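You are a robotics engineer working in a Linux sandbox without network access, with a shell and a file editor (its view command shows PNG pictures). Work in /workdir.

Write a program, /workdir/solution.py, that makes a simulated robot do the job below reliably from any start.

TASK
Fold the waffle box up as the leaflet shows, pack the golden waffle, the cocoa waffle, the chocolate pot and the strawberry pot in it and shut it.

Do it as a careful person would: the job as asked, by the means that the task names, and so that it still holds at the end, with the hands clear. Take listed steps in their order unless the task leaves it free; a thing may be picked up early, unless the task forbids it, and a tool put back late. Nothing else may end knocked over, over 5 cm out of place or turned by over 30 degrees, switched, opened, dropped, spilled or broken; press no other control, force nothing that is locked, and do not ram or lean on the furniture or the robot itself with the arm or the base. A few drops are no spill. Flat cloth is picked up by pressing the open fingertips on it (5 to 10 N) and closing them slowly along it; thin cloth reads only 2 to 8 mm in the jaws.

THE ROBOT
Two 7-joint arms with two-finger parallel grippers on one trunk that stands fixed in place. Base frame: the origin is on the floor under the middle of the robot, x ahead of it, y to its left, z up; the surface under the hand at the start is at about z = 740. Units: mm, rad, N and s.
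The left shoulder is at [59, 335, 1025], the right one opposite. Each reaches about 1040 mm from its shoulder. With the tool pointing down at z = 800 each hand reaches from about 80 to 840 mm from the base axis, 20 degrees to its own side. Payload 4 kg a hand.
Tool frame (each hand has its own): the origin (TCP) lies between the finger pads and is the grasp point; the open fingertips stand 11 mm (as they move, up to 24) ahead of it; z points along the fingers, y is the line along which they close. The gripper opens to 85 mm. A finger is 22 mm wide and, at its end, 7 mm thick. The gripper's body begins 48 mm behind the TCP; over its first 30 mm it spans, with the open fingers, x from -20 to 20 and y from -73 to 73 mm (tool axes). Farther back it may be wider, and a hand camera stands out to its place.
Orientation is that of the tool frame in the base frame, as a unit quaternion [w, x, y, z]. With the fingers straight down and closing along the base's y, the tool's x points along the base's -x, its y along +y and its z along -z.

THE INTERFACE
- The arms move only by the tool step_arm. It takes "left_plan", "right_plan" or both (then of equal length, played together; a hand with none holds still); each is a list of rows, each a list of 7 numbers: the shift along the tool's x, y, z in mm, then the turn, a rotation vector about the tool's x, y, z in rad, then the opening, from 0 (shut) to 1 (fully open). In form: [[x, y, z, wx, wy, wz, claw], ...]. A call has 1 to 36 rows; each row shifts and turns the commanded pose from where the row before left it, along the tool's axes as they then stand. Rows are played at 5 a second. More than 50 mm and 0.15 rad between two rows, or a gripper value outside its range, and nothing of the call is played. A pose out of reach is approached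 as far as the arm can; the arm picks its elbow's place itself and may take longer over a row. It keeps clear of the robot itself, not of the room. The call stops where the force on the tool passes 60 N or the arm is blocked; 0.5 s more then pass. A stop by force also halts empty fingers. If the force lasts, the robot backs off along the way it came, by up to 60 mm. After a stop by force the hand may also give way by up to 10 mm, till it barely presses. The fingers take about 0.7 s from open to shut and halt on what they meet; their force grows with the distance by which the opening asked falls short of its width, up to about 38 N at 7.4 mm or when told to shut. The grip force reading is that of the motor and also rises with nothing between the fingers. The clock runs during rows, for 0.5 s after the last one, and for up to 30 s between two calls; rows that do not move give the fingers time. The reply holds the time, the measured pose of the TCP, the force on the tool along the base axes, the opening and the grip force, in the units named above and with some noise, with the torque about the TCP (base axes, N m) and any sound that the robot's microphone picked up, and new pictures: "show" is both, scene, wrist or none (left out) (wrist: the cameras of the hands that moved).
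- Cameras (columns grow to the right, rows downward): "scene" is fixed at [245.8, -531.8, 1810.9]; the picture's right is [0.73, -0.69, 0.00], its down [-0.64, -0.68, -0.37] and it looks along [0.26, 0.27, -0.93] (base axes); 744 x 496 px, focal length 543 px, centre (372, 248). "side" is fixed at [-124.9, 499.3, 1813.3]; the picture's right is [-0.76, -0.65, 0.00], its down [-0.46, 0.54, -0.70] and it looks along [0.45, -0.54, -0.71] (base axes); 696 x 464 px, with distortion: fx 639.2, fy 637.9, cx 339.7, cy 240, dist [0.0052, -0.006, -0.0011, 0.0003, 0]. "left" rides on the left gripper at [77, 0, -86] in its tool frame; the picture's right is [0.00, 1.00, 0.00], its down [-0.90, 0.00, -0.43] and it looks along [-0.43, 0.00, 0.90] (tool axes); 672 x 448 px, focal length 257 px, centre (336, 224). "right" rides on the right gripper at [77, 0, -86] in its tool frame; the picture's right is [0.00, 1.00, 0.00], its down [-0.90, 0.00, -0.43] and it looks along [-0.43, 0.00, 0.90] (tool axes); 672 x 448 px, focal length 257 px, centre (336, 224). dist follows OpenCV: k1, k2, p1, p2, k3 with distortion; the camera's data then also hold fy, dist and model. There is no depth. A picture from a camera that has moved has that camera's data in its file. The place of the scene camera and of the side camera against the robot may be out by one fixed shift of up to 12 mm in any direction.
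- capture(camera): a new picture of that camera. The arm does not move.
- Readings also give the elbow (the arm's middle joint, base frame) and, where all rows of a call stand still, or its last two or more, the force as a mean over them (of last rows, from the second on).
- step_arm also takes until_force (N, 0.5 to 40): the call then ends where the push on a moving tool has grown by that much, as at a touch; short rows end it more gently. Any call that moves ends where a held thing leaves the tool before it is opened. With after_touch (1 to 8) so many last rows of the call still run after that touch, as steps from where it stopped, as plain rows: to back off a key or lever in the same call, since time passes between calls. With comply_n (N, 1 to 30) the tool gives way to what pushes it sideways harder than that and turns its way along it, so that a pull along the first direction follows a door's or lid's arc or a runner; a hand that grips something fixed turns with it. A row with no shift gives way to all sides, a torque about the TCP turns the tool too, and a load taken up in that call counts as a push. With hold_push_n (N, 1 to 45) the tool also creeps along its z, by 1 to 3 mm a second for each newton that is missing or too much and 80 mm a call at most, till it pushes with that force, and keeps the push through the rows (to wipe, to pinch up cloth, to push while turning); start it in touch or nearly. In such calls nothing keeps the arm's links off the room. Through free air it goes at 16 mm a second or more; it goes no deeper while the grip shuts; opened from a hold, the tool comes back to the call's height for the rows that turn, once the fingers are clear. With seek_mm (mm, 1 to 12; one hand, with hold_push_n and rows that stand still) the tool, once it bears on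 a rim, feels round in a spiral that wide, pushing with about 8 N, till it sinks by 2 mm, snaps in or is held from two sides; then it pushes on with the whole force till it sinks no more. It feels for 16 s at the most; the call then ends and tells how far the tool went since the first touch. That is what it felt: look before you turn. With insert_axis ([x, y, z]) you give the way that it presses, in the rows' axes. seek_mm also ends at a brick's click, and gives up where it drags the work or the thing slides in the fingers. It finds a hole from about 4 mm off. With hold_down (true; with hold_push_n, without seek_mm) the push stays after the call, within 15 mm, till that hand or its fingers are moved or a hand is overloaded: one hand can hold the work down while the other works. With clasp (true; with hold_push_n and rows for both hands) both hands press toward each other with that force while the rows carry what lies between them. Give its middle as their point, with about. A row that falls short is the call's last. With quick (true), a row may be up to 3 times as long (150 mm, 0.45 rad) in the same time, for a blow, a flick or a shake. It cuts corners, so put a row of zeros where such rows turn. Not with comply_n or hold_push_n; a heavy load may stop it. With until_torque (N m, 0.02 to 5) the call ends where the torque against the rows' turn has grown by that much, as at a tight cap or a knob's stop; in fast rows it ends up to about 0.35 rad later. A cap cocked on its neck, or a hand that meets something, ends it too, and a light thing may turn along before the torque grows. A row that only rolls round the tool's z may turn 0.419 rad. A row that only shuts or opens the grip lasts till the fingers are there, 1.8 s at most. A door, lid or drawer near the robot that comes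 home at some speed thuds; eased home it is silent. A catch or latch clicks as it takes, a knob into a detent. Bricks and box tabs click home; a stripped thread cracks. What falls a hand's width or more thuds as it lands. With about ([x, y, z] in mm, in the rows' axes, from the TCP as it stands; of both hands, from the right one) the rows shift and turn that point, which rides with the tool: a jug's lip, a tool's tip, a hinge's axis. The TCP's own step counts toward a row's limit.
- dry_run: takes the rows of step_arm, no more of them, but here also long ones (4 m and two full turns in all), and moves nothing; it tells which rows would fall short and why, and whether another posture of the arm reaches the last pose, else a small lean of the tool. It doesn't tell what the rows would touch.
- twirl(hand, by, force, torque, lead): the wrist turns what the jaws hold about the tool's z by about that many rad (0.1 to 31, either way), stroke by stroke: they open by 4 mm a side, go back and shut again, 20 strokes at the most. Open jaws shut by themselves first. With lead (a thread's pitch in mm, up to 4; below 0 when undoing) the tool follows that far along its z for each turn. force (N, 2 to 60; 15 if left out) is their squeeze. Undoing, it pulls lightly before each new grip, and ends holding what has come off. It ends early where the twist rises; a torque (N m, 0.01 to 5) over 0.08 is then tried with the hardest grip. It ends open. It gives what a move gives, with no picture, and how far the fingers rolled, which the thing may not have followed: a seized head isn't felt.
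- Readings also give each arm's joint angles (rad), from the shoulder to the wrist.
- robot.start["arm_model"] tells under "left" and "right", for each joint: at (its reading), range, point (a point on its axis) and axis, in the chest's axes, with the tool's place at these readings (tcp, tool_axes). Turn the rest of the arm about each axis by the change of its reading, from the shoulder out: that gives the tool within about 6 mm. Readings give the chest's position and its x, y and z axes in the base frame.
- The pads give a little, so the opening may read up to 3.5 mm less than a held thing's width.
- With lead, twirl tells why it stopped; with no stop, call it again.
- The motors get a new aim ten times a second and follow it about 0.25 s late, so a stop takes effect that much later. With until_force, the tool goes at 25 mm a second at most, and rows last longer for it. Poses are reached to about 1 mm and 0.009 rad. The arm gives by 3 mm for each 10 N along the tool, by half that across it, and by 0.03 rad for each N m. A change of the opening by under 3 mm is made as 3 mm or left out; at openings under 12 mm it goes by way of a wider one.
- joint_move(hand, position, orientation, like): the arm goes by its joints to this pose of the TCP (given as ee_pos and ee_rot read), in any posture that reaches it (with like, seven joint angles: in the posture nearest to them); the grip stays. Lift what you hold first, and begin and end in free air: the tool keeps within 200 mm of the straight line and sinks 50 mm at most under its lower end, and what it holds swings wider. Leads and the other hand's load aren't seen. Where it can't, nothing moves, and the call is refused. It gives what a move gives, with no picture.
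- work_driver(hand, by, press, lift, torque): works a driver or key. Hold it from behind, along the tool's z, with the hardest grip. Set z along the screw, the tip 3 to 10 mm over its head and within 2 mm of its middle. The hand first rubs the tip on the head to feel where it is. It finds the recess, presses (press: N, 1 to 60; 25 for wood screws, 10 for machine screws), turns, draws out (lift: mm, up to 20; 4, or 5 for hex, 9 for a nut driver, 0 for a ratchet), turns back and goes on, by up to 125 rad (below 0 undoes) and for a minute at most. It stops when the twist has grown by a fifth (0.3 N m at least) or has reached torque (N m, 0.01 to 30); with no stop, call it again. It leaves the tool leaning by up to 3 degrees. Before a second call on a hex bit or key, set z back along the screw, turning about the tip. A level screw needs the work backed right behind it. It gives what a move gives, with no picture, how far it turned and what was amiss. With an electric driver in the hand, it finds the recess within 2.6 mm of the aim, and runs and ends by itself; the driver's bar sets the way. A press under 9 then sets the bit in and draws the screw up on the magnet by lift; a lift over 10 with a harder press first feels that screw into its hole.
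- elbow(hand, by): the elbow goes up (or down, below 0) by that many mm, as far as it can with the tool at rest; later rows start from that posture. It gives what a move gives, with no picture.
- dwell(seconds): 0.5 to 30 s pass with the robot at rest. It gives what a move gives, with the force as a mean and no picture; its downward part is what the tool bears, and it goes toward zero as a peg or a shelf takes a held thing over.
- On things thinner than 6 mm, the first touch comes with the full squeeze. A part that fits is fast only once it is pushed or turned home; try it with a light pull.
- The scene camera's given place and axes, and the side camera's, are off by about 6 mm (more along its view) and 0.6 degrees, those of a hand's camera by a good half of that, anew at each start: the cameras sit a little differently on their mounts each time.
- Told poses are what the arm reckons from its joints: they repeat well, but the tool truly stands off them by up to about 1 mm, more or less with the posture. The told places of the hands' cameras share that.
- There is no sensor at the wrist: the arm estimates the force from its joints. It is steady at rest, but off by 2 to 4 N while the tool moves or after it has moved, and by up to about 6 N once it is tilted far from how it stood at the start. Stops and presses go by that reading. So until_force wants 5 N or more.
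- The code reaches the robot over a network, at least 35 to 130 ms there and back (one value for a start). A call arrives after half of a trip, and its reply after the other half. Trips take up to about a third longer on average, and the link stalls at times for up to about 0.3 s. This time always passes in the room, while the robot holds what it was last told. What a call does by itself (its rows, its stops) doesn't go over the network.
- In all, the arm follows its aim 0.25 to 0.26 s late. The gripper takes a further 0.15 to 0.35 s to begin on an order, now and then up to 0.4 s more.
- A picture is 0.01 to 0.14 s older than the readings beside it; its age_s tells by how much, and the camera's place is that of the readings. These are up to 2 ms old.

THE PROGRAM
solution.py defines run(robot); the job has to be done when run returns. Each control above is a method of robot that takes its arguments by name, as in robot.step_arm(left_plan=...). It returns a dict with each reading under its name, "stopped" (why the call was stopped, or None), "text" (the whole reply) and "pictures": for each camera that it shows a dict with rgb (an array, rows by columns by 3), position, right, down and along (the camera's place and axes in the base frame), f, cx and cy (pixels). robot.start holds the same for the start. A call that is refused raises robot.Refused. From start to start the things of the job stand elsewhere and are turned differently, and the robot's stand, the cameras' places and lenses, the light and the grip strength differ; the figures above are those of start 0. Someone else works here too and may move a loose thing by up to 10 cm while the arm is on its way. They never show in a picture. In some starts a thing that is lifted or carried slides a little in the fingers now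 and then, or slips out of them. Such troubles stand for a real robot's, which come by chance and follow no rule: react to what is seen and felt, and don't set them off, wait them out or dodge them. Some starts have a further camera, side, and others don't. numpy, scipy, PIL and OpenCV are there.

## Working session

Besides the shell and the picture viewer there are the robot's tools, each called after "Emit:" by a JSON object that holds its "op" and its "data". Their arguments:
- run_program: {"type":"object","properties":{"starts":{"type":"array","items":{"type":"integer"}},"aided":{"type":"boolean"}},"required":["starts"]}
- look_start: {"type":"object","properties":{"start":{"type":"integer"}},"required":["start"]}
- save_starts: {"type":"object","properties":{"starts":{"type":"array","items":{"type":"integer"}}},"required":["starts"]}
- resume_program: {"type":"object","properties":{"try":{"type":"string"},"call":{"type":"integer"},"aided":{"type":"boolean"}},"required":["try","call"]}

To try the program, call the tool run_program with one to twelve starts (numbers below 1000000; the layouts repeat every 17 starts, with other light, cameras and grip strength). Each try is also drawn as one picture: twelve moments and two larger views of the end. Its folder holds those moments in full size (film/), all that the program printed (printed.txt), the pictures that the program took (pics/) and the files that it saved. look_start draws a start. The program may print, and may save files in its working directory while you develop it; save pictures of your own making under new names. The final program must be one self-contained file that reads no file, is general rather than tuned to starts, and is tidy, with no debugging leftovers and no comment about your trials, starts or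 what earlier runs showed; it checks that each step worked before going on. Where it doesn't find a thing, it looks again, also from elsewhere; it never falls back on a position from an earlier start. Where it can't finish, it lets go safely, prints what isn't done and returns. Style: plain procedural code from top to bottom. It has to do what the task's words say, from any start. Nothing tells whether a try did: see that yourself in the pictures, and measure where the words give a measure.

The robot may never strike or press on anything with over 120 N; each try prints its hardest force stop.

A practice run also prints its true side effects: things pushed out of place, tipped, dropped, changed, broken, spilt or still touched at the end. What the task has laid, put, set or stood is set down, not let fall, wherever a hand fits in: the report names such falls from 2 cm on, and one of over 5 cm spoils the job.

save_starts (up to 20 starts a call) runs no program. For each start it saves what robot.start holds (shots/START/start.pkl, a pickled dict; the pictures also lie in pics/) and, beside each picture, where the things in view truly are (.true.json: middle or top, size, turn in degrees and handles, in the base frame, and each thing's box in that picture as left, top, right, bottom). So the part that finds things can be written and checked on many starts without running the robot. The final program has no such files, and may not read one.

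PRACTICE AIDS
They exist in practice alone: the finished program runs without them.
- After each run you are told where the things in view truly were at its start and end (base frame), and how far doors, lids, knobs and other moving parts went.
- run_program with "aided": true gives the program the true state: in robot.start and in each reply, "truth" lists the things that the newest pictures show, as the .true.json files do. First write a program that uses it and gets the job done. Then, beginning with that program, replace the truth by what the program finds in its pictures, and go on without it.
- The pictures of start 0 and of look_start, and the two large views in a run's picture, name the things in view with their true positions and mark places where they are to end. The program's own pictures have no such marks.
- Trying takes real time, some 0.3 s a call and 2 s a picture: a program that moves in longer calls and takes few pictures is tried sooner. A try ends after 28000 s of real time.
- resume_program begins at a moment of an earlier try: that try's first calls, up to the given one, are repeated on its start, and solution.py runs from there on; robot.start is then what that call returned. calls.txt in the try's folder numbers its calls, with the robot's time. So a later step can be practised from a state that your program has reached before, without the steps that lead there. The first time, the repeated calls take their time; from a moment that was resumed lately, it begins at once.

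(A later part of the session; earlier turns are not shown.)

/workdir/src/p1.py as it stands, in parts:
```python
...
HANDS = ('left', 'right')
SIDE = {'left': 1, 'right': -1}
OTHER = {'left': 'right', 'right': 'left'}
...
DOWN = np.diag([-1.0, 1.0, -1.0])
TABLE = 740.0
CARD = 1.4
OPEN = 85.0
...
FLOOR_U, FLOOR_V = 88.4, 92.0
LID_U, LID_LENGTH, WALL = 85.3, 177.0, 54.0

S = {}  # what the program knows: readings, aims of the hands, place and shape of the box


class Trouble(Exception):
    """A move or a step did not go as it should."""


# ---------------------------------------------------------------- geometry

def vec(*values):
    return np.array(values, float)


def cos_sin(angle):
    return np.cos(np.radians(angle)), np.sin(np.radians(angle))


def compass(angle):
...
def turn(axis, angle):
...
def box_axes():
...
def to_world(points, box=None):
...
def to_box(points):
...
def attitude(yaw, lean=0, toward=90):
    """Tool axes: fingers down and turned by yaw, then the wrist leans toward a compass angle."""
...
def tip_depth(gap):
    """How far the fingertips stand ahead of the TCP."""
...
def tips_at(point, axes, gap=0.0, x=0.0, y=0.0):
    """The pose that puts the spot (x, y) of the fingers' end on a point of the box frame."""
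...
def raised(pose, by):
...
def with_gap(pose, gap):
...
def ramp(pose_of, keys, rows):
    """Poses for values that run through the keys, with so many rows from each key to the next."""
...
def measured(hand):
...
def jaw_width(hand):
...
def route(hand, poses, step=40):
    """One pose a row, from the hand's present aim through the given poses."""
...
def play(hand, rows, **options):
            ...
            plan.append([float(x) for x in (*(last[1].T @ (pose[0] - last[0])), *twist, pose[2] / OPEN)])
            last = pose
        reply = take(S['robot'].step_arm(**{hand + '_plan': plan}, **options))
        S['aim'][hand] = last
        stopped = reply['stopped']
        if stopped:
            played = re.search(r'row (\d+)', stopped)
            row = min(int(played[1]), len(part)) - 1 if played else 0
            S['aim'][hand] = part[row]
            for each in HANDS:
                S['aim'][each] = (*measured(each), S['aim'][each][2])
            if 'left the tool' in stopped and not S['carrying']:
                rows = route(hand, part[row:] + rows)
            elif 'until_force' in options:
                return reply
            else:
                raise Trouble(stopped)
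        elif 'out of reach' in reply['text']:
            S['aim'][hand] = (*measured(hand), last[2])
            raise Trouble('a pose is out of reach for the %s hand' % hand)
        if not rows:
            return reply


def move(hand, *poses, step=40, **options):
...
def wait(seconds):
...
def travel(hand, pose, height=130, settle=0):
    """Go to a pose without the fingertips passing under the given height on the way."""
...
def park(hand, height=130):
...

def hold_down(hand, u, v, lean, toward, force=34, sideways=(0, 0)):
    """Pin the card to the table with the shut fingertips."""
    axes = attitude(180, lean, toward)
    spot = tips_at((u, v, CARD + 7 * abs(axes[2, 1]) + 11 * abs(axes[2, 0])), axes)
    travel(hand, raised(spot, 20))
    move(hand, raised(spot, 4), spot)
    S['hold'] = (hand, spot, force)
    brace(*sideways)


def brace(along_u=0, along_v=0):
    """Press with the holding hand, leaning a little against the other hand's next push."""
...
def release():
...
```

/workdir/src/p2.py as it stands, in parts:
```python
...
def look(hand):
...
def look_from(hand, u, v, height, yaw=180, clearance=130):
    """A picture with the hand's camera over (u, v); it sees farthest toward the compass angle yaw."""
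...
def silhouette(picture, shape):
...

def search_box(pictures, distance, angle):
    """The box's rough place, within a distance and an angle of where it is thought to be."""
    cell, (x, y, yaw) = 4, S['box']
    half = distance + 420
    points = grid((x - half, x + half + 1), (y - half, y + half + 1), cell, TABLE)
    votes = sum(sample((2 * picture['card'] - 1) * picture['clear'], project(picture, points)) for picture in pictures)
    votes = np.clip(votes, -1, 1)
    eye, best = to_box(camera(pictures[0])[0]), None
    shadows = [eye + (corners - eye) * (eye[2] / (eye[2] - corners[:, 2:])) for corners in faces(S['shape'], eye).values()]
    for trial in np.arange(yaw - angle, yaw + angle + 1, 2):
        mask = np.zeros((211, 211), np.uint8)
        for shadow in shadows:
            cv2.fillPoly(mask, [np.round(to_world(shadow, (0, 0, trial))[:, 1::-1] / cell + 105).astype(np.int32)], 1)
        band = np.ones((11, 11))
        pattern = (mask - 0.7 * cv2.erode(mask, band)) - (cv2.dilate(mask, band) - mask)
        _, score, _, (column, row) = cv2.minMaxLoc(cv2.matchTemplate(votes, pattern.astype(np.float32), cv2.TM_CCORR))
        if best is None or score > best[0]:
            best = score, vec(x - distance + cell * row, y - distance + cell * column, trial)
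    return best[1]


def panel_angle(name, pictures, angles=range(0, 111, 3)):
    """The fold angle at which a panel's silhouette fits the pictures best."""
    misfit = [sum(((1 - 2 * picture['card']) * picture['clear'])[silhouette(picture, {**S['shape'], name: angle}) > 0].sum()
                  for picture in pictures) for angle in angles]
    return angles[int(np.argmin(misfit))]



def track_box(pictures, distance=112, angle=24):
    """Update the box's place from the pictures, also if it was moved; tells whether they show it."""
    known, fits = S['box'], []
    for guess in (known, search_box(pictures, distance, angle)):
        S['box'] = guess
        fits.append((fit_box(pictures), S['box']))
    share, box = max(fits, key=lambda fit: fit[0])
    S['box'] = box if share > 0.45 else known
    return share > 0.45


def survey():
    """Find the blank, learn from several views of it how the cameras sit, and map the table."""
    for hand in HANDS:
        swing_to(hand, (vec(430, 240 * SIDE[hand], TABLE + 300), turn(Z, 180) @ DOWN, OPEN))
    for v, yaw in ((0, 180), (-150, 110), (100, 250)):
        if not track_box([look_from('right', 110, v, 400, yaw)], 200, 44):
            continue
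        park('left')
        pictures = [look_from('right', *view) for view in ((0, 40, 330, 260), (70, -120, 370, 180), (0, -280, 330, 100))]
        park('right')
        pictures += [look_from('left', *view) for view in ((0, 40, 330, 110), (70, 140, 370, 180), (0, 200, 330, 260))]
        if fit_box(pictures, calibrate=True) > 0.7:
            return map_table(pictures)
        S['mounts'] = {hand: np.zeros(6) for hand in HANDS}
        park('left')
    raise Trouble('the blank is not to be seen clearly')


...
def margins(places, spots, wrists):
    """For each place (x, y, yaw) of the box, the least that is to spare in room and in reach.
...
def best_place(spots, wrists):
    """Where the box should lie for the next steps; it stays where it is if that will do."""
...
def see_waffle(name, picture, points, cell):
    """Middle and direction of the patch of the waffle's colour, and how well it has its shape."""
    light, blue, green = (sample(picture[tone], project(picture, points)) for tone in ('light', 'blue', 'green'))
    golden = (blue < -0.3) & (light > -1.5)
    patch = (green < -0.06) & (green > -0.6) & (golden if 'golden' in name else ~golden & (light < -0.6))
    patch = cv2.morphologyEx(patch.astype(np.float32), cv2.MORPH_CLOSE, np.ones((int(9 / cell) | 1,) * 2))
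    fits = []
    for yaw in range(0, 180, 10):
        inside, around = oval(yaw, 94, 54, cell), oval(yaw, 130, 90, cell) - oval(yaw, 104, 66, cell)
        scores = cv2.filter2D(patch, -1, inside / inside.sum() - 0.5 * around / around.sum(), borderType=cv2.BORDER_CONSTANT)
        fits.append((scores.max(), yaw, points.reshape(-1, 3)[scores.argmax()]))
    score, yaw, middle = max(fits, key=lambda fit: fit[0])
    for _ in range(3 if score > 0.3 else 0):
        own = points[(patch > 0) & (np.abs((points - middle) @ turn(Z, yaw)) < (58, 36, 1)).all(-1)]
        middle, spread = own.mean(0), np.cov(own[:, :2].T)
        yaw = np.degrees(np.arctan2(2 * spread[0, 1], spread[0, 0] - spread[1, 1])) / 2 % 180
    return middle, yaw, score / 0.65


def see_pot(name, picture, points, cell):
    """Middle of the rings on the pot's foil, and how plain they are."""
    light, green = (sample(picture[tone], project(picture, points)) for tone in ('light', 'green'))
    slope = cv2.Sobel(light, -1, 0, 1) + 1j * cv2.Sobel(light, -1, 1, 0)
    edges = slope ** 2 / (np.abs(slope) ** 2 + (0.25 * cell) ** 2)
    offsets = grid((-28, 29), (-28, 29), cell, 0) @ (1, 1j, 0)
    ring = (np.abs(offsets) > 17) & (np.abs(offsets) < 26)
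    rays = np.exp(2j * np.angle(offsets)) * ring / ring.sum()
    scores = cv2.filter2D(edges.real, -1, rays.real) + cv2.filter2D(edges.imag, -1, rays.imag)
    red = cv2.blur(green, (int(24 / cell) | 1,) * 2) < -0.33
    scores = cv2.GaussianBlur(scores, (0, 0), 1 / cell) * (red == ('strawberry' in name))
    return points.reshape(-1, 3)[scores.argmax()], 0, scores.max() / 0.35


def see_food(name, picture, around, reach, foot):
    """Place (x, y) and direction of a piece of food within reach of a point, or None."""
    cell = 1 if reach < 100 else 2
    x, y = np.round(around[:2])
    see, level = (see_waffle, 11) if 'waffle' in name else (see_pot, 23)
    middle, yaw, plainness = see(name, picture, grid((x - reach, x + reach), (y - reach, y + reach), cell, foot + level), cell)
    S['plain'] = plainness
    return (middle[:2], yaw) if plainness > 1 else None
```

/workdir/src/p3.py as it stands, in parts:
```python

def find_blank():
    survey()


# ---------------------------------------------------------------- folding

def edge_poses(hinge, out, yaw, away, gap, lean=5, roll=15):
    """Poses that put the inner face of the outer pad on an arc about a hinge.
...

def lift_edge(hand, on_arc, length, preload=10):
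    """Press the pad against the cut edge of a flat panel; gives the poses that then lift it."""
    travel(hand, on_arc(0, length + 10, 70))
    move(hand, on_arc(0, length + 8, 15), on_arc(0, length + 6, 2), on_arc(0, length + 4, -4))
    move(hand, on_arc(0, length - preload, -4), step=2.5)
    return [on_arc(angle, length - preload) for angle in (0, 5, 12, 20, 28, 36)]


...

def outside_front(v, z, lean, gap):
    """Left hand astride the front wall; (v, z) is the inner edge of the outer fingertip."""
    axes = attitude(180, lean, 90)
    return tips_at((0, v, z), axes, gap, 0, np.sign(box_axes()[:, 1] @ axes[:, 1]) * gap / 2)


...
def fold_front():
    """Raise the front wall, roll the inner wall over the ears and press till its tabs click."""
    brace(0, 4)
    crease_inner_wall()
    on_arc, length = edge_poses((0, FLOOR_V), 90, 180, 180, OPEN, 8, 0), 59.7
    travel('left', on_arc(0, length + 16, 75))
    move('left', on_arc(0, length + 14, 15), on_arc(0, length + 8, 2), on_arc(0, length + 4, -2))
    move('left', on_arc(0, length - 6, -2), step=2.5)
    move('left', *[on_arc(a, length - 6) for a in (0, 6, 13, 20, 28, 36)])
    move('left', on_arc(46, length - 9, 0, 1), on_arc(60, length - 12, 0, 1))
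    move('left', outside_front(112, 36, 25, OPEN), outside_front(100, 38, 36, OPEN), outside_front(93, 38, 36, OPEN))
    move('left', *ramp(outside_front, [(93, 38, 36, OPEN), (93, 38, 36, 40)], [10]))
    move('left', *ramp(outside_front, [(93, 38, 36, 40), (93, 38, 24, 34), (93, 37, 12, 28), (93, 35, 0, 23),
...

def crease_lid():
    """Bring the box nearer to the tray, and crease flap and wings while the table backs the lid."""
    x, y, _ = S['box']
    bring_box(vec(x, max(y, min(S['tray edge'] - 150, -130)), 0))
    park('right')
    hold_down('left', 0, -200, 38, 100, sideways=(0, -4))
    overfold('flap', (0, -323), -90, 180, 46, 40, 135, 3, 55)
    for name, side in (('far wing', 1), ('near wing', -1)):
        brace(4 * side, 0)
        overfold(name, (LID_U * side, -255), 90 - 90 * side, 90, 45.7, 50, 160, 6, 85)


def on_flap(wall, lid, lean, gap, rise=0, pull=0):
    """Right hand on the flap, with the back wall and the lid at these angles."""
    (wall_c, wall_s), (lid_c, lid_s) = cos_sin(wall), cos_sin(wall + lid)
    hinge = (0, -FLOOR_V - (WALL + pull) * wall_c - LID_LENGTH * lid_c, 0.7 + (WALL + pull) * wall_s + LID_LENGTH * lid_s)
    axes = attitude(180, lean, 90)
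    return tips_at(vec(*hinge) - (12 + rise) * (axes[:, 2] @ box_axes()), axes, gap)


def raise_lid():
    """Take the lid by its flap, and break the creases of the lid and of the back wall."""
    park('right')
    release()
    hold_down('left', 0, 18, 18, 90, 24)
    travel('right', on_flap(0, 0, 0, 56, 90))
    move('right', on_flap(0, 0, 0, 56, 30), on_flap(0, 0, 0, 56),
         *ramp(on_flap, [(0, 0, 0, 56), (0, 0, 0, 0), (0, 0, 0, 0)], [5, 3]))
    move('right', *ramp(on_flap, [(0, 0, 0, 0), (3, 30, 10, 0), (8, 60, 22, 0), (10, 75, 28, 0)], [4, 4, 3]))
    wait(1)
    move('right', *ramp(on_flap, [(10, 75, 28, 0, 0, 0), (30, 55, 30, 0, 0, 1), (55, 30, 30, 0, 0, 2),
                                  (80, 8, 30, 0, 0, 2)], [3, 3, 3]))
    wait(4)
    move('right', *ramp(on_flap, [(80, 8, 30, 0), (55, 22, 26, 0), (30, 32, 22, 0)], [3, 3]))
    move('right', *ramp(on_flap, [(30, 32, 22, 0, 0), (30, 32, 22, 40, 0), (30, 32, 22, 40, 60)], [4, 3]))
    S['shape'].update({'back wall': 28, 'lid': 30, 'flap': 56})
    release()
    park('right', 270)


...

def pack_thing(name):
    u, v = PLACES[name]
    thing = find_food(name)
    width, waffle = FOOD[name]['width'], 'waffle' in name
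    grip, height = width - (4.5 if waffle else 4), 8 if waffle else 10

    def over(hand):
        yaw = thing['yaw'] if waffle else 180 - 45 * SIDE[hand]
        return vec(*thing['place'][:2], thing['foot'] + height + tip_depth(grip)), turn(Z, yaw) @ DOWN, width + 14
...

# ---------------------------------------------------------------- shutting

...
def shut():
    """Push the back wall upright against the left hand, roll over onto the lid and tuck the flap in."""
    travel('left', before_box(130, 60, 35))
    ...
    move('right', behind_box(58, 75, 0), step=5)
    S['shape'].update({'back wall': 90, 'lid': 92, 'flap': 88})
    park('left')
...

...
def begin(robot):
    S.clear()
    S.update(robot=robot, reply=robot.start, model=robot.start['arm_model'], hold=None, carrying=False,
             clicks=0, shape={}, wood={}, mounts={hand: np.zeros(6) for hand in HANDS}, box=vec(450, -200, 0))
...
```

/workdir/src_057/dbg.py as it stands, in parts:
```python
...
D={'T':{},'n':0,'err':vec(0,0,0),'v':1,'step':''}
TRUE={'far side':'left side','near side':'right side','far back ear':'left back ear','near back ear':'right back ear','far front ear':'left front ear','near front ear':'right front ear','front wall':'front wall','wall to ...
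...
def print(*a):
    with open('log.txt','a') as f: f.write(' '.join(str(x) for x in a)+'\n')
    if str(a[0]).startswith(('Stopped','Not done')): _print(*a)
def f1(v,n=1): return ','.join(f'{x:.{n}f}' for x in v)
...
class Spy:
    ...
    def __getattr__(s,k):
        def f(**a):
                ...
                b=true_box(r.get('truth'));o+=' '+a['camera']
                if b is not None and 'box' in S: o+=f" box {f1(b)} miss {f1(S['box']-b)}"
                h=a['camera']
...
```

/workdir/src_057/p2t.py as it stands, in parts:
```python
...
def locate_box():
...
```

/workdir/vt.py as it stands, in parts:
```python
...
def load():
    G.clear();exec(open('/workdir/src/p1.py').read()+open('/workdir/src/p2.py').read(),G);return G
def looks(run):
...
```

```bash
cd /workdir && python3 - <<'E'
import pickle,numpy as np
s=pickle.load(open('shots/0/start.pkl','rb'))
print(np.degrees(s['arm_model']['left']['range']).round())
p=open('src/p2.py').read()
p=p.replace("(see_pot, 23)","(see_pot, 21)").replace("    S['plain'] = plainness\n","")
p=p.replace('''    red = cv2.blur(green, (int(24 / cell) | 1,) * 2) < -0.33
    scores = cv2.GaussianBlur(scores, (0, 0), 1 / cell) * (red == ('strawberry' in name))
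''','''    red = (cv2.blur(green, (24 // cell + 1,) * 2) < -0.33).astype(np.uint8)
    suits = red if 'strawberry' in name else 1 - cv2.dilate(red, np.ones((30 // cell,) * 2))
    scores = cv2.GaussianBlur(scores, (0, 0), 1 / cell) * suits
''').replace("np.ones((int(9 / cell) | 1,) * 2)","np.ones((8 // cell + 1,) * 2)")
p=p.replace('''def survey():''','''def locate_box(hand, v, u=60, yaw=180, clearance=130):
    """Update the box's place from a picture over (u, v), or else from nearby; gives the picture."""
    for shift, height in ((0, 330), (-45, 370), (35, 370)):
        picture = look_from(hand, u + shift, v, height, yaw, clearance)
        if track_box([picture]):
            return picture
    raise Trouble('the box is not to be seen')


def distance(box, other):
    """How far two places of the box lie apart, at its corners."""
    return np.linalg.norm((box - other) * (1, 1, 2))


def survey():''').replace("def search_box(pictures, distance, angle):","def search_box(pictures, reach, angle):").replace("half = distance + 420","half = reach + 420").replace("vec(x - distance + cell * row, y - distance + cell * column, trial)","vec(x - reach + cell * row, y - reach + cell * column, trial)").replace("def track_box(pictures, distance=112,","def track_box(pictures, reach=112,").replace("search_box(pictures, distance, angle))","search_box(pictures, reach, angle))")
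p=p.replace('''    """The fold angle at which a panel's silhouette fits the pictures best."""
    misfit = [sum(((1 - 2 * picture['card']) * picture['clear'])[silhouette(picture, {**S['shape'], name: angle}) > 0].sum()
                  for picture in pictures) for angle in angles]
    return angles[int(np.argmin(misfit))]
''','''    """The fold angle at which a panel's silhouette fits the picture best."""
    wood = (1 - 2 * picture['card']) * picture['clear']
    return min(angles, key=lambda angle: wood[silhouette(picture, {**S['shape'], name: angle}) > 0].sum())
''').replace("def panel_angle(name, pictures,","def panel_angle(name, picture,")
open('src/p2.py','w').write(p)

p=open('src/p3.py').read()
p=p.replace("def find_blank():\n    survey()\n\n\n","")
a=p.index('def lift_edge(');b=p.index('def outside_front(')
p=p[:a]+'''def steady(hand, u, v, lean, toward, force=34):
    """One hand pins the box; the other makes sure that it still lies where it was last seen."""
    if S['hold'] and S['hold'][0] == hand and S['pinned'] == (u, v):
        return
    for _ in range(3):
        release()
        park(OTHER[hand])
        known, S['pinned'] = S['box'], (u, v)
        hold_down(hand, u, v, lean, toward, force)
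        locate_past_holder()
        if distance(known, S['box']) < 9:
            return
    raise Trouble('the box does not stay where it is seen')


def locate_past_holder():
    holder = S['hold'][0]
    locate_box(OTHER[holder], 130 if holder == 'right' else min(S['pinned'][1] - 120, -170))


def lift_edge(hand, on_arc, length, preload):
    """Press the pad against the cut edge of a flat panel; gives the poses that then lift it."""
    travel(hand, on_arc(0, length + 10, 70))
    move(hand, on_arc(0, length + 8, 15), on_arc(0, length + 6, 2), on_arc(0, length + 5, -4))
    move(hand, on_arc(0, length - preload, -4), step=2.5)
    return [on_arc(angle, length - preload) for angle in (0, 5, 12, 20, 28, 36)]


def overfold(hand, panel, hinge, out, length, gap, top, seconds, enough):
    """Fold a panel well past upright and hold it there, so that its crease sets."""
    for preload, aside in ((10, 0), (12, 8), (8, -8), (13, 0), (10, 14)):
        if S['shape'].get(panel, 0) >= enough:
            return
        spot = vec(*hinge) + aside * compass(out + 90)[:2]
        yaw, away = (180, 180) if out == -90 else (90, 90 * SIDE[hand])
        on_arc, angle = edge_poses(spot, out, yaw, away, gap), S['shape'].get(panel, 0) - 22
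        if angle < 10:
            path, angle = lift_edge(hand, on_arc, length, preload), 36
        else:
            travel(hand, on_arc(angle, length + 15, 50))
            path, top = [on_arc(angle, length + 15), on_arc(angle, length - 8)], top + 3
        move(hand, *path, *[on_arc(a, length - 11, 0, 1) for a in (*range(angle + 10, top - 6, 14), top)])
        wait(seconds)
        move(hand, *[on_arc(a, length - 8) for a in range(top - 18, 84, -20)], on_arc(80, length - 6),
             on_arc(68, length + 2), on_arc(62, length + 15), on_arc(62, length + 15, 40))
        view = 60 if hand == 'left' else min(hinge[1] - 50 * (out != -90), -150)
        S['shape'][panel] = panel_angle(panel, look_from(hand, 0, view, 300, 90))
        if S['shape'][panel] < 30:
            S['shape'][panel] = 0
            locate_past_holder()
    if S['shape'][panel] < enough:
        raise Trouble('the %s does not stay up' % panel)


def slide_box(side, goal):
    """Right hand: take a side wall and slide the box to a new place (x, y, yaw)."""
    start = S['box']

    def on_wall(x, y, yaw, gap):
        place = to_world(((FLOOR_U + 1.5) * SIGN[side], 0, 28), (x, y, yaw))
        return place + tip_depth(gap) * Z, turn(Z, yaw + 90) @ DOWN, gap
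    travel('right', raised(on_wall(*start, 44), 60))
    move('right', on_wall(*start, 44), *ramp(on_wall, [(*start, 44), (*start, 0), (*start, 0)], [6, 2]))
    rows = int(max(np.linalg.norm(goal[:2] - start[:2]) / 10, abs(goal[2] - start[2]) / 2)) + 1
    move('right', *ramp(on_wall, [(*start, 0), (*goal, 0), (*goal, 0)], [rows, 2]))
    move('right', *[on_wall(*goal, 30)] * 4, raised(on_wall(*goal, 30), 80))
    S['box'] = goal


def bring_box(side, needs):
    """Slide the box, if need be, to where the next steps have room and both hands reach it."""
    for _ in range(3):
        if distance(best_place(*needs), S['box']) == 0:
            return
        release()
        park('left')
        locate_box('right', -40)
        slide_box(side, best_place(*needs))
        locate_box('right', -40)


def fold_side(side):
    if side == 'far':
        hand = 'right'
        steady('left', 0, 50, 30, 90)
    else:
        hand = 'left'
        steady('right', 40, -55, 28, -90)
    brace(4 * SIGN[side], 0)
    overfold(hand, side + ' side', (FLOOR_U * SIGN[side], 0), 90 - 90 * SIGN[side], 53.1, 60, 148, 6, 69)


def fold_sides():
    """Fold up a side that has room as the blank lies; by it, bring the box into place; then the other."""
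    spare = {side: margins(S['box'][None], *needs)[0] for side, needs in SIDE_NEEDS.items()}
    first, second = ('near', 'far') if spare['near'] > min(spare['far'], 12) else ('far', 'near')
    fold_side(first)
    bring_box(first, FRONT_NEEDS)
    fold_side(second)


def sweep_ear(hand, side, end):
    """Sweep an ear inward round its upright hinge, well past square, and let it spring back."""
    c, s = cos_sin(82)
    up, inward, lengthwise = vec(c * side, 0, s), vec(-s * side, 0, c), vec(0, end, 0)
    axes = attitude(180, 12, 90 * end)

    def behind_ear(angle, off=13):
        c, s = cos_sin(angle)
        point = vec(FLOOR_U * side, 90 * end, 0) + 16 * up
        return tips_at(point + 36 * (c * lengthwise + s * inward) + off * (s * lengthwise - c * inward), axes)
    travel(hand, raised(behind_ear(0, 34), 70), 90)
    move(hand, behind_ear(0, 34), *[behind_ear(angle) for angle in range(0, 151, 15)])
    wait(3)
    move(hand, behind_ear(130), behind_ear(100), behind_ear(85), raised(behind_ear(85), 70))


def fold_ears(hand, end, sign):
    ears = {'%s %s ear' % (side, end): SIGN[side] for side in ('near', 'far')}
    for _ in range(3):
        standing_out = [ear for ear in ears if not S['shape'].get(ear)]
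        if not standing_out:
            return
        for ear in standing_out:
            sweep_ear(hand, ears[ear], sign)
        picture = look_from(hand, 0, 135 * sign, 300, 90)
        for ear in standing_out:
            S['shape'][ear] = 0 if panel_angle(ear, picture, (0, 84)) == 0 else 84
    raise Trouble('the %s ears do not stay in' % end)


def fold_back_ears():
    steady('left', 0, 50, 30, 90)
    fold_ears('right', 'back', -1)


def fold_front_ears():
    steady('right', 0, -65, 28, -90)
    fold_ears('left', 'front', 1)


def crease_inner_wall():
    lifting, rolling = edge_poses((0, 151), 90, 180, 180, 50), edge_poses((0, 148), 90, 180, 180, 50)
    for preload in (9, 11, 7, 12, 9):
        move('left', *lift_edge('left', lifting, 52, preload), lifting(46, 41, 0, 1), lifting(60, 41, 0, 1),
             *[rolling(a, 43, 2, 1) for a in (75, 90, 105, 120)],
             *[rolling(a, 41, 4, 1) for a in (135, 150, 165, 176)])
        wait(5)
        move('left', rolling(150, 42, 4), rolling(120, 44, 3), rolling(90, 46, 3), rolling(70, 52),
             rolling(60, 62), rolling(60, 62, 30))
        if panel_angle('inner wall', look_from('left', 0, 150, 300, 90)) > 60:
            S['shape']['inner wall'] = 92
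            return
        locate_past_holder()
    raise Trouble('the inner wall does not stay up')


'''+p[b:]
p=p.replace('''    brace(0, 4)
    crease_inner_wall()
''','''    steady('right', 0, -65, 28, -90)
    brace(0, 4)
    if not S['shape'].get('inner wall'):
        crease_inner_wall()
''')
a=p.index('def crease_lid(');b=p.index('def on_flap(')
p=p[:a]+'''def crease_lid():
    """Crease the flap and the wings while the table backs the lid."""
    bring_box('far', LID_NEEDS)
    steady('left', 0, -200, 38, 100)
    brace(0, -4)
    overfold('right', 'flap', (0, -323), -90, 46, 40, 135, 3, 57)
    for side in ('far', 'near'):
        brace(4 * SIGN[side], 0)
        overfold('right', side + ' wing', (LID_U * SIGN[side], -255), 90 - 90 * SIGN[side], 45.7, 50, 160, 6, 87)


'''+p[b:]
p=p.replace('''    park('right')
    release()
    hold_down('left', 0, 18, 18, 90, 24)
''','''    steady('left', 0, 18, 18, 90, 24)
''').replace('''[5, 3]))
    move('right', *ramp(on_flap, [(0, 0, 0, 0), (3,''','''[5, 3]))
    if jaw_width('right') < 0.7:
        raise Trouble('the flap is not between the fingers')
    move('right', *ramp(on_flap, [(0, 0, 0, 0), (3,''').replace('''    S['shape'].update({'back wall': 28, 'lid': 30, 'flap': 56})
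    release()
    park('right', 270)
''','''    before = dict(S['shape'])
    S['shape'].update({'back wall': 28, 'lid': 30, 'flap': 56})
    if panel_angle('lid', look_from('right', 0, -300, 380, 90, 270), range(-28, 60, 4)) < 8:
        S['shape'] = before
        raise Trouble('the lid does not stay up')
    park('right', 270)
    release()
''')
a=p.index('def pack_thing(');b=p.index('# ---------------------------------------------------------------- shutting')
p=p[:a]+'''def is_packed(name, seen):
    u, v, _ = to_box((*seen[0], TABLE)) - (*FOOD[name]['place'], 0)
    return abs(u) < 11 and abs(v) < 16


def find_food(name):
    """Place and direction of a piece of food, from a view over the box and the tray or from others."""
    picture = locate_box('left', -20, 0, 90)
    for view in (None, (130, 200, 330, 180), (0, 130, 330, 90), (0, 200, 330, 250)):
        picture = look_from('left', *view) if view else picture
        seen = see_food(name, picture, to_world((0, 180, 0)), 340, TABLE + TRAY)
        if seen:
            return seen
    raise Trouble('the %s is not to be seen' % name)


def close_in(name, seen, attempt):
    """Hover over a piece of food till it is seen right under the fingers; gives the pose to grip it."""
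    food = FOOD[name]
    for _ in range(4):
        yaw = (seen[1] - 45) % 180 + 45 if 'waffle' in name else (135, 90, 180)[attempt % 3]
        place = vec(*seen[0], TABLE + TRAY + food['height'] + tip_depth(food['grip']))
        pose = place, turn(Z, yaw) @ DOWN, food['width'] + 14
        travel('left', raised(pose, 55), 75, settle=3)
        before, seen = seen, see_food(name, look('left'), seen[0], 80, TABLE + TRAY)
        if not seen:
            break
        if np.linalg.norm(seen[0] - before[0]) < 4 and abs((seen[1] - before[1] + 90) % 180 - 90) < 4:
            return vec(*seen[0], place[2]), turn(Z, (seen[1] - before[1] + 90) % 180 - 90) @ pose[1], pose[2]
    raise Trouble('the %s is not under the fingers' % name)


def lower(pose):
    """Left hand: go down gently; tells whether it got there without meeting anything too early."""
    move('left', pose, step=5, until_force=6)
    return measured('left')[0][2] < pose[0][2] + 9


def let_go(name):
    pose = with_gap(S['aim']['left'], FOOD[name]['width'] + 4)
    S['carrying'] = False
    move('left', *[pose] * 4, raised(pose, 30), raised(pose, 70))


def fetch(name, seen, attempt):
    """Left hand: pick up a piece of food and set it down at its place in the box."""
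    food = FOOD[name]
    pick = close_in(name, seen, attempt)
    move('left', raised(pick, 28))
    if not lower(pick):
        raise Trouble('the fingers do not fit round the %s' % name)
    pick = with_gap(pick, food['grip'])
    move('left', *[pick] * 5)
    S['carrying'] = True
    over = tips_at((*food['place'], WALL + 18 + food['height']), attitude(180), food['grip'])
    move('left', raised(pick, 20), raised(pick, over[0][2] - pick[0][2]), step=25)
    move('left', over, over, over, step=25)
    held = see_food(name, look('left'), over[0], 50, TABLE + WALL + 18)
    if not held:
        raise Trouble('the %s is not in the fingers' % name)
    off = np.clip((held[0] - over[0][:2]) @ box_axes()[:2, 0], -12, 12)
    place = tips_at((food['place'][0] - off, food['place'][1], CARD + food['height']), attitude(180), food['grip'])
    move('left', raised(place, 50), raised(place, 28))
    if not lower(place):
        move('left', over, raised(pick, over[0][2] - pick[0][2]), raised(pick, 28))
        lower(pick)
    let_go(name)


def pack():
    for name in FOOD:
        for attempt in range(6):
            seen = find_food(name)
            if is_packed(name, seen):
                break
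            try:
                fetch(name, seen, attempt)
            except Trouble as trouble:
                print('Trying again: %s.' % trouble)
                withdraw('left')
        else:
            raise Trouble('the %s is not in the box' % name)


'''+p[b:]
a=p.index("    S['shape'].update({'back wall': 90")
p=p[:a]+'''    S['shape'].update({'back wall': 90, 'lid': 90, 'flap': 88})
    park('left')
    picture = look_from('right', 170, 0, 300)
    if panel_angle('lid', picture, range(30, 95, 2)) < 84:
        raise Trouble('the lid does not stay shut')
    park('right')


# ---------------------------------------------------------------- the job

STEPS = (('finding the blank', survey),
         ('folding the sides up', fold_sides),
         ('folding the back ears in', fold_back_ears),
         ('folding the front ears in', fold_front_ears),
         ('folding the front wall', fold_front),
         ('creasing the flap and the wings', crease_lid),
         ('raising the back wall and the lid', raise_lid),
         ('packing the waffles and pots', pack),
         ('shutting the lid', shut))


def begin(robot):
    S.clear()
    S.update(robot=robot, reply=robot.start, model=robot.start['arm_model'], hold=None, carrying=False, clicks=0,
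             shape={}, wood={}, mounts={hand: np.zeros(6) for hand in HANDS}, box=vec(450, -200, 0))
    S['aim'] = {hand: (*measured(hand), OPEN) for hand in HANDS}


def run(robot):
    begin(robot)
    for number, (_, step) in enumerate(STEPS):
        try:
            step()
        except (Trouble, robot.Refused) as trouble:
            print('Stopped: %s. Not done: %s.' % (trouble, ', '.join(name for name, _ in STEPS[number:])))
            for hand in HANDS:
                withdraw(hand)
            return
'''
open('src/p3.py','w').write(p)

p=open('src/p1.py').read()
p=p.replace('''LID_U, LID_LENGTH, WALL = 85.3, 177.0, 54.0
''','''LID_U, LID_LENGTH, WALL = 85.3, 177.0, 54.0
SIGN = {'far': 1, 'near': -1}
TRAY = 4.0

# Each piece of food: its width, the gap that grips it, the fingertips' height over its foot, its place.
FOOD = {'golden waffle': dict(width=53, grip=48.5, height=8, place=(-26.5, -34)),
        'cocoa waffle': dict(width=55, grip=50.5, height=8, place=(-26.5, 30)),
        'chocolate pot': dict(width=48, grip=44, height=10, place=(49.5, -34)),
        'strawberry pot': dict(width=48, grip=44, height=10, place=(49.5, 30))}

# What steps need of the box's place: spots (u, v, free distance) and wrists in reach (hand, u, v, height).
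LID_SPOTS = [(131, -205, 5), (131, -300, 5), (70, -369, 5)]
SIDE_NEEDS = {'far': ([(141, 0, 28)], [('right', 150, -85, 320), ('left', 0, 217, 290)]),
              'near': ([(-141, 0, 24)], [('left', -150, 85, 320), ('right', 40, -212, 295), ('right', -90, 0, 350)])}
FRONT_NEEDS = ([(141, 0, 28), (-141, 0, 24), (125, -135, 40), (0, 205, 30), (-85, 205, 8), (85, 205, 8), *LID_SPOTS],
               [*SIDE_NEEDS['far'][1], *SIDE_NEEDS['near'][1], ('right', -122, -195, 340), ('left', 122, 200, 410)])
LID_NEEDS = ([(131, -255, 30), (-131, -255, 24), (0, -369, 26), (0, 130, 15), (-88, 92, 10), (88, 92, 10), *LID_SPOTS],
             [('right', -145, -340, 320), ('right', 145, -340, 390), ('left', -36, 2, 265), ('left', 50, -34, 410)])
''')
p=p.replace("def hold_down(hand, u, v, lean, toward, force=34, sideways=(0, 0)):","def hold_down(hand, u, v, lean, toward, force):").replace("    brace(*sideways)\n","    brace()\n")
p=p.replace('''            S['aim'][hand] = part[row]
            for each in HANDS:
                S['aim'][each] = (*measured(each), S['aim'][each][2])
            if 'left the tool' in stopped and not S['carrying']:
                rows = route(hand, part[row:] + rows)
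''','''            S['aim'][hand] = part[row]
            for each in HANDS:
                S['aim'][each] = (*measured(each), S['aim'][each][2])
            if 'left the tool' in stopped:
                if S['carrying']:
                    S['carrying'] = False
                    raise Trouble('the food slipped from the fingers')
                rows = route(hand, part[row:] + rows)
''')
p+='''

def withdraw(hand):
    """Let go of whatever the hand has and lift it clear, as far as that can be done."""
    try:
        if S['hold'] and S['hold'][0] == hand:
            release()
        place, axes, gap = S['aim'][hand]
        pose = place, axes, min(gap + 10, OPEN)
        S['carrying'] = False
        move(hand, *[pose] * 3, raised(pose, max(0, TABLE + 150 - place[2])))
    except (Trouble, S['robot'].Refused) as trouble:
        print('The %s hand is not clear: %s.' % (hand, trouble))
'''
open('src/p1.py','w').write(p)
d=open('src/dbg.py').read()
d=d.replace("OPT={}\n",'''def _log(name,fmt):
    f=globals()[name]
    def g(*a,**k):
        r=f(*a,**k)
        try: print('  >',name,fmt(r,*a,**k))
        except Exception as e: print('  > logfail',name,e)
        return r
    globals()[name]=g
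def _tb():
    try: return D['tb']
    except KeyError: return S['box']
_log('track_box',lambda r,*a,**k:f"{r} box {f1(S['box'])} MISS {f1(S['box']-_tb())}")
_log('panel_angle',lambda r,n,*a,**k:f"{n} {r} true {D['T'].get('waffle box '+TRUE[n],{}).get('now')}")
_log('best_place',lambda r,*a,**k:f"{f1(r,0)} margin {margins(r[None],*a)[0]:.0f}")
_log('see_food',lambda r,n,*a,**k:f"{n} "+('None' if r is None else f"{f1(r[0])} yaw {r[1]:.0f} MISS {f1(r[0]-D['T'][n]['centre'][:2]) if n in D['T'] else ''}"))
OPT={}
''').replace("if b is not None and 'box' in S: o+=f\" box {f1(b)} miss {f1(S['box']-b)}\"","if b is not None and 'box' in S: o+=f\" box {f1(b)} miss {f1(S['box']-b)}\";D['tb']=b").replace("startswith(('Stopped','Not done'))","startswith(('Stopped','Not done','Trying','The '))")
open('src/dbg.py','w').write(d)
E
./b v && python3 -m pyflakes solution.py 2>/dev/null | head
```

```text
[[-175.  175.]
 [-126.  126.]
 [-175.  175.]
 [   2.  145.]
 [-175.  175.]
 [-117.  117.]
 [-175.  175.]]
```

Emit:
{"op": "run_program", "data": {"starts": [104,111], "aided": true}}

```text
start 104: the program ran to its end; ended at 578 s after 253 calls; force stops 0; side effects: order waffle1 was dropped, not set down; golden waffle was let fall 6 cm into its place; picture: runs/059_start104/film.png
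truly, at the start (base frame, mm): waffle box middle [492.0, -183.0, 741.0], turned 151.0 degrees; golden waffle middle [622.0, 131.0, 754.0], turned -89.0 degrees; waffle box inside top [492.0, -184.0, 742.0], turned 151.0 degrees; cocoa waffle middle [535.0, 136.0, 754.0], turned -98.0 degrees; chocolate pot middle [452.0, 184.0, 755.0], turned -94.0 degrees; strawberry pot middle [447.0, 100.0, 755.0], turned -94.0 degrees; waffle box left side middle [594.0, -239.0, 741.0], turned to -0.0 degrees (shut 90.0, open 0.0); waffle box front wall middle [549.0, -79.0, 741.0], turned to -0.0 degrees (shut 90.0, open 0.0); waffle box back wall middle [435.0, -288.0, 741.0], turned to -0.0 degrees (shut 90.0, open 0.0); waffle box right side middle [391.0, -128.0, 741.0], turned to -0.0 degrees (shut 90.0, open 0.0); waffle box wall top middle [563.0, -53.0, 741.0], turned to 0.0 degrees (shut 90.0, open 0.0); waffle box left front ear middle [651.0, -134.0, 741.0], turned to -0.0 degrees (shut 90.0, open 0.0); waffle box left back ear middle [537.0, -343.0, 741.0], turned to 0.0 degrees (shut 90.0, open 0.0); waffle box inner wall middle [577.0, -27.0, 741.0], turned to 0.0 degrees (shut 90.0, open 0.0); order tray middle [537.0, 136.0, 746.0], turned -94.0 degrees; waffle box right front ear middle [448.0, -24.0, 741.0], turned to -0.0 degrees (shut 90.0, open 0.0)
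truly, at the end (base frame, mm): waffle box middle [473.0, -127.0, 741.0], turned 180.0 degrees; golden waffle middle [449.0, -165.0, 752.0], turned 0.0 degrees; waffle box inside top [473.0, -129.0, 742.0], turned 180.0 degrees; cocoa waffle middle [455.0, -94.0, 752.0], turned 0.0 degrees; chocolate pot middle [522.0, -159.0, 753.0], turned -49.0 degrees; strawberry pot middle [522.0, -95.0, 753.0], turned -7.0 degrees; order tray middle [537.0, 136.0, 746.0], turned -94.0 degrees; waffle box wall top middle [474.0, -37.0, 795.0], turned to 84.0 degrees (shut 90.0, open 0.0); waffle box front wall middle [474.0, -35.0, 768.0], turned to 89.5 degrees (shut 90.0, open 0.0); waffle box right front ear middle [414.0, -37.0, 768.0], turned to 89.6 degrees (shut 90.0, open 0.0); waffle box inner wall middle [474.0, -40.0, 769.0], turned to 95.2 degrees (shut 90.0, open 0.0); waffle box back wall middle [473.0, -219.0, 768.0], turned to 90.0 degrees (shut 90.0, open 0.0); waffle box right back ear middle [413.0, -217.0, 768.0], turned to 89.6 degrees (shut 90.0, open 0.0); waffle box lid flap middle [474.0, -43.0, 766.0], turned to 88.3 degrees (shut 90.0, open 0.0); waffle box left front ear middle [533.0, -38.0, 768.0], turned to 89.6 degrees (shut 90.0, open 0.0); waffle box left back ear middle [533.0, -218.0, 768.0], turned to 89.6 degrees (shut 90.0, open 0.0)
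truly, parts that move: waffle box left side turns from 90 (shut) to 0 (open) degrees: -0 at the start, -0 to 142.2 on the way, 89.4 at the end; waffle box front wall turns from 90 (shut) to 0 (open) degrees: -0 at the start, -0.1 to 90.5 on the way, 89.5 at the end; waffle box back wall turns from 90 (shut) to 0 (open) degrees: -0 at the start, -0.2 to 90.4 on the way, 90 at the end; waffle box right side turns from 90 (shut) to 0 (open) degrees: -0 at the start, -0 to 142.8 on the way, 89.4 at the end; waffle box wall top turns from 90 (shut) to 0 (open) degrees: 0 at the start, -0.5 to 87.2 on the way, 84 at the end; waffle box left front ear turns from 90 (shut) to 0 (open) degrees: -0 at the start, -9.1 to 146 on the way, 89.6 at the end; waffle box left back ear turns from 90 (shut) to 0 (open) degrees: 0 at the start, -9 to 148.2 on the way, 89.6 at the end; waffle box inner wall turns from 90 (shut) to 0 (open) degrees: 0 at the start, 0 to 156.4 on the way, 95.2 at the end
Trying again: the golden waffle is not in the fingers.
Trying again: the food slipped from the fingers.
Trying again: the strawberry pot is not under the fingers.

start 111: the program ran to its end; ended at 535 s after 248 calls; force stops 0; side effects: order chocolate was dropped, not set down; chocolate pot was let fall 7 cm into its place; picture: runs/059_start111/film.png
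truly, at the start (base frame, mm): waffle box middle [365.0, -75.0, 741.0], turned -178.0 degrees; golden waffle middle [532.0, 246.0, 754.0], turned -87.0 degrees; waffle box inside top [365.0, -76.0, 742.0], turned -178.0 degrees; cocoa waffle middle [444.0, 249.0, 754.0], turned -96.0 degrees; chocolate pot middle [361.0, 294.0, 755.0], turned -92.0 degrees; strawberry pot middle [358.0, 210.0, 755.0], turned -92.0 degrees; waffle box front wall middle [361.0, 45.0, 741.0], turned to -0.0 degrees (shut 90.0, open 0.0); waffle box wall top middle [360.0, 74.0, 741.0], turned to -0.0 degrees (shut 90.0, open 0.0); waffle box left side middle [480.0, -71.0, 741.0], turned to -0.0 degrees (shut 90.0, open 0.0); waffle box left front ear middle [476.0, 48.0, 741.0], turned to -0.0 degrees (shut 90.0, open 0.0); waffle box inner wall middle [359.0, 103.0, 741.0], turned to 0.0 degrees (shut 90.0, open 0.0); waffle box right side middle [249.0, -79.0, 741.0], turned to -0.0 degrees (shut 90.0, open 0.0); waffle box right front ear middle [246.0, 40.0, 741.0], turned to -0.0 degrees (shut 90.0, open 0.0); order tray middle [447.0, 249.0, 746.0], turned -92.0 degrees; waffle box back wall middle [369.0, -194.0, 741.0], turned to -0.0 degrees (shut 90.0, open 0.0); waffle box left back ear middle [484.0, -189.0, 741.0], turned to 0.0 degrees (shut 90.0, open 0.0)
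truly, at the end (base frame, mm): waffle box middle [417.0, -97.0, 741.0], turned -174.0 degrees; golden waffle middle [391.0, -138.0, 752.0], turned 4.0 degrees; waffle box inside top [417.0, -98.0, 742.0], turned -174.0 degrees; cocoa waffle middle [387.0, -69.0, 752.0], turned 6.0 degrees; chocolate pot middle [467.0, -127.0, 753.0], turned -43.0 degrees; strawberry pot middle [460.0, -61.0, 753.0], turned -42.0 degrees; order tray middle [447.0, 249.0, 746.0], turned -92.0 degrees; waffle box wall top middle [408.0, -8.0, 795.0], turned to 85.4 degrees (shut 90.0, open 0.0); waffle box front wall middle [408.0, -5.0, 768.0], turned to 89.5 degrees (shut 90.0, open 0.0); waffle box left front ear middle [467.0, -2.0, 768.0], turned to 89.6 degrees (shut 90.0, open 0.0); waffle box inner wall middle [408.0, -10.0, 769.0], turned to 93.8 degrees (shut 90.0, open 0.0); waffle box lid flap middle [408.0, -13.0, 766.0], turned to 88.3 degrees (shut 90.0, open 0.0); waffle box back wall middle [425.0, -189.0, 768.0], turned to 90.0 degrees (shut 90.0, open 0.0); waffle box right back ear middle [365.0, -192.0, 768.0], turned to 89.6 degrees (shut 90.0, open 0.0); waffle box right front ear middle [349.0, -13.0, 768.0], turned to 89.6 degrees (shut 90.0, open 0.0); waffle box left back ear middle [485.0, -181.0, 768.0], turned to 89.6 degrees (shut 90.0, open 0.0)
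truly, parts that move: waffle box front wall turns from 90 (shut) to 0 (open) degrees: -0 at the start, -0 to 90.5 on the way, 89.5 at the end; waffle box wall top turns from 90 (shut) to 0 (open) degrees: -0 at the start, -0.7 to 88.4 on the way, 85.4 at the end; waffle box left side turns from 90 (shut) to 0 (open) degrees: -0 at the start, -0 to 143.3 on the way, 89.4 at the end; waffle box left front ear turns from 90 (shut) to 0 (open) degrees: -0 at the start, -11.2 to 146.3 on the way, 89.6 at the end; waffle box inner wall turns from 90 (shut) to 0 (open) degrees: 0 at the start, 0 to 156.3 on the way, 93.8 at the end; waffle box right side turns from 90 (shut) to 0 (open) degrees: -0 at the start, -0 to 142.8 on the way, 89.4 at the end; waffle box right front ear turns from 90 (shut) to 0 (open) degrees: -0 at the start, -10.2 to 147.8 on the way, 89.6 at the end; waffle box back wall turns from 90 (shut) to 0 (open) degrees: -0 at the start, -0.2 to 90.4 on the way, 90 at the end
Trying again: the food slipped from the fingers.
Trying again: the food slipped from the fingers.
Trying again: the chocolate pot is not in the fingers.
```

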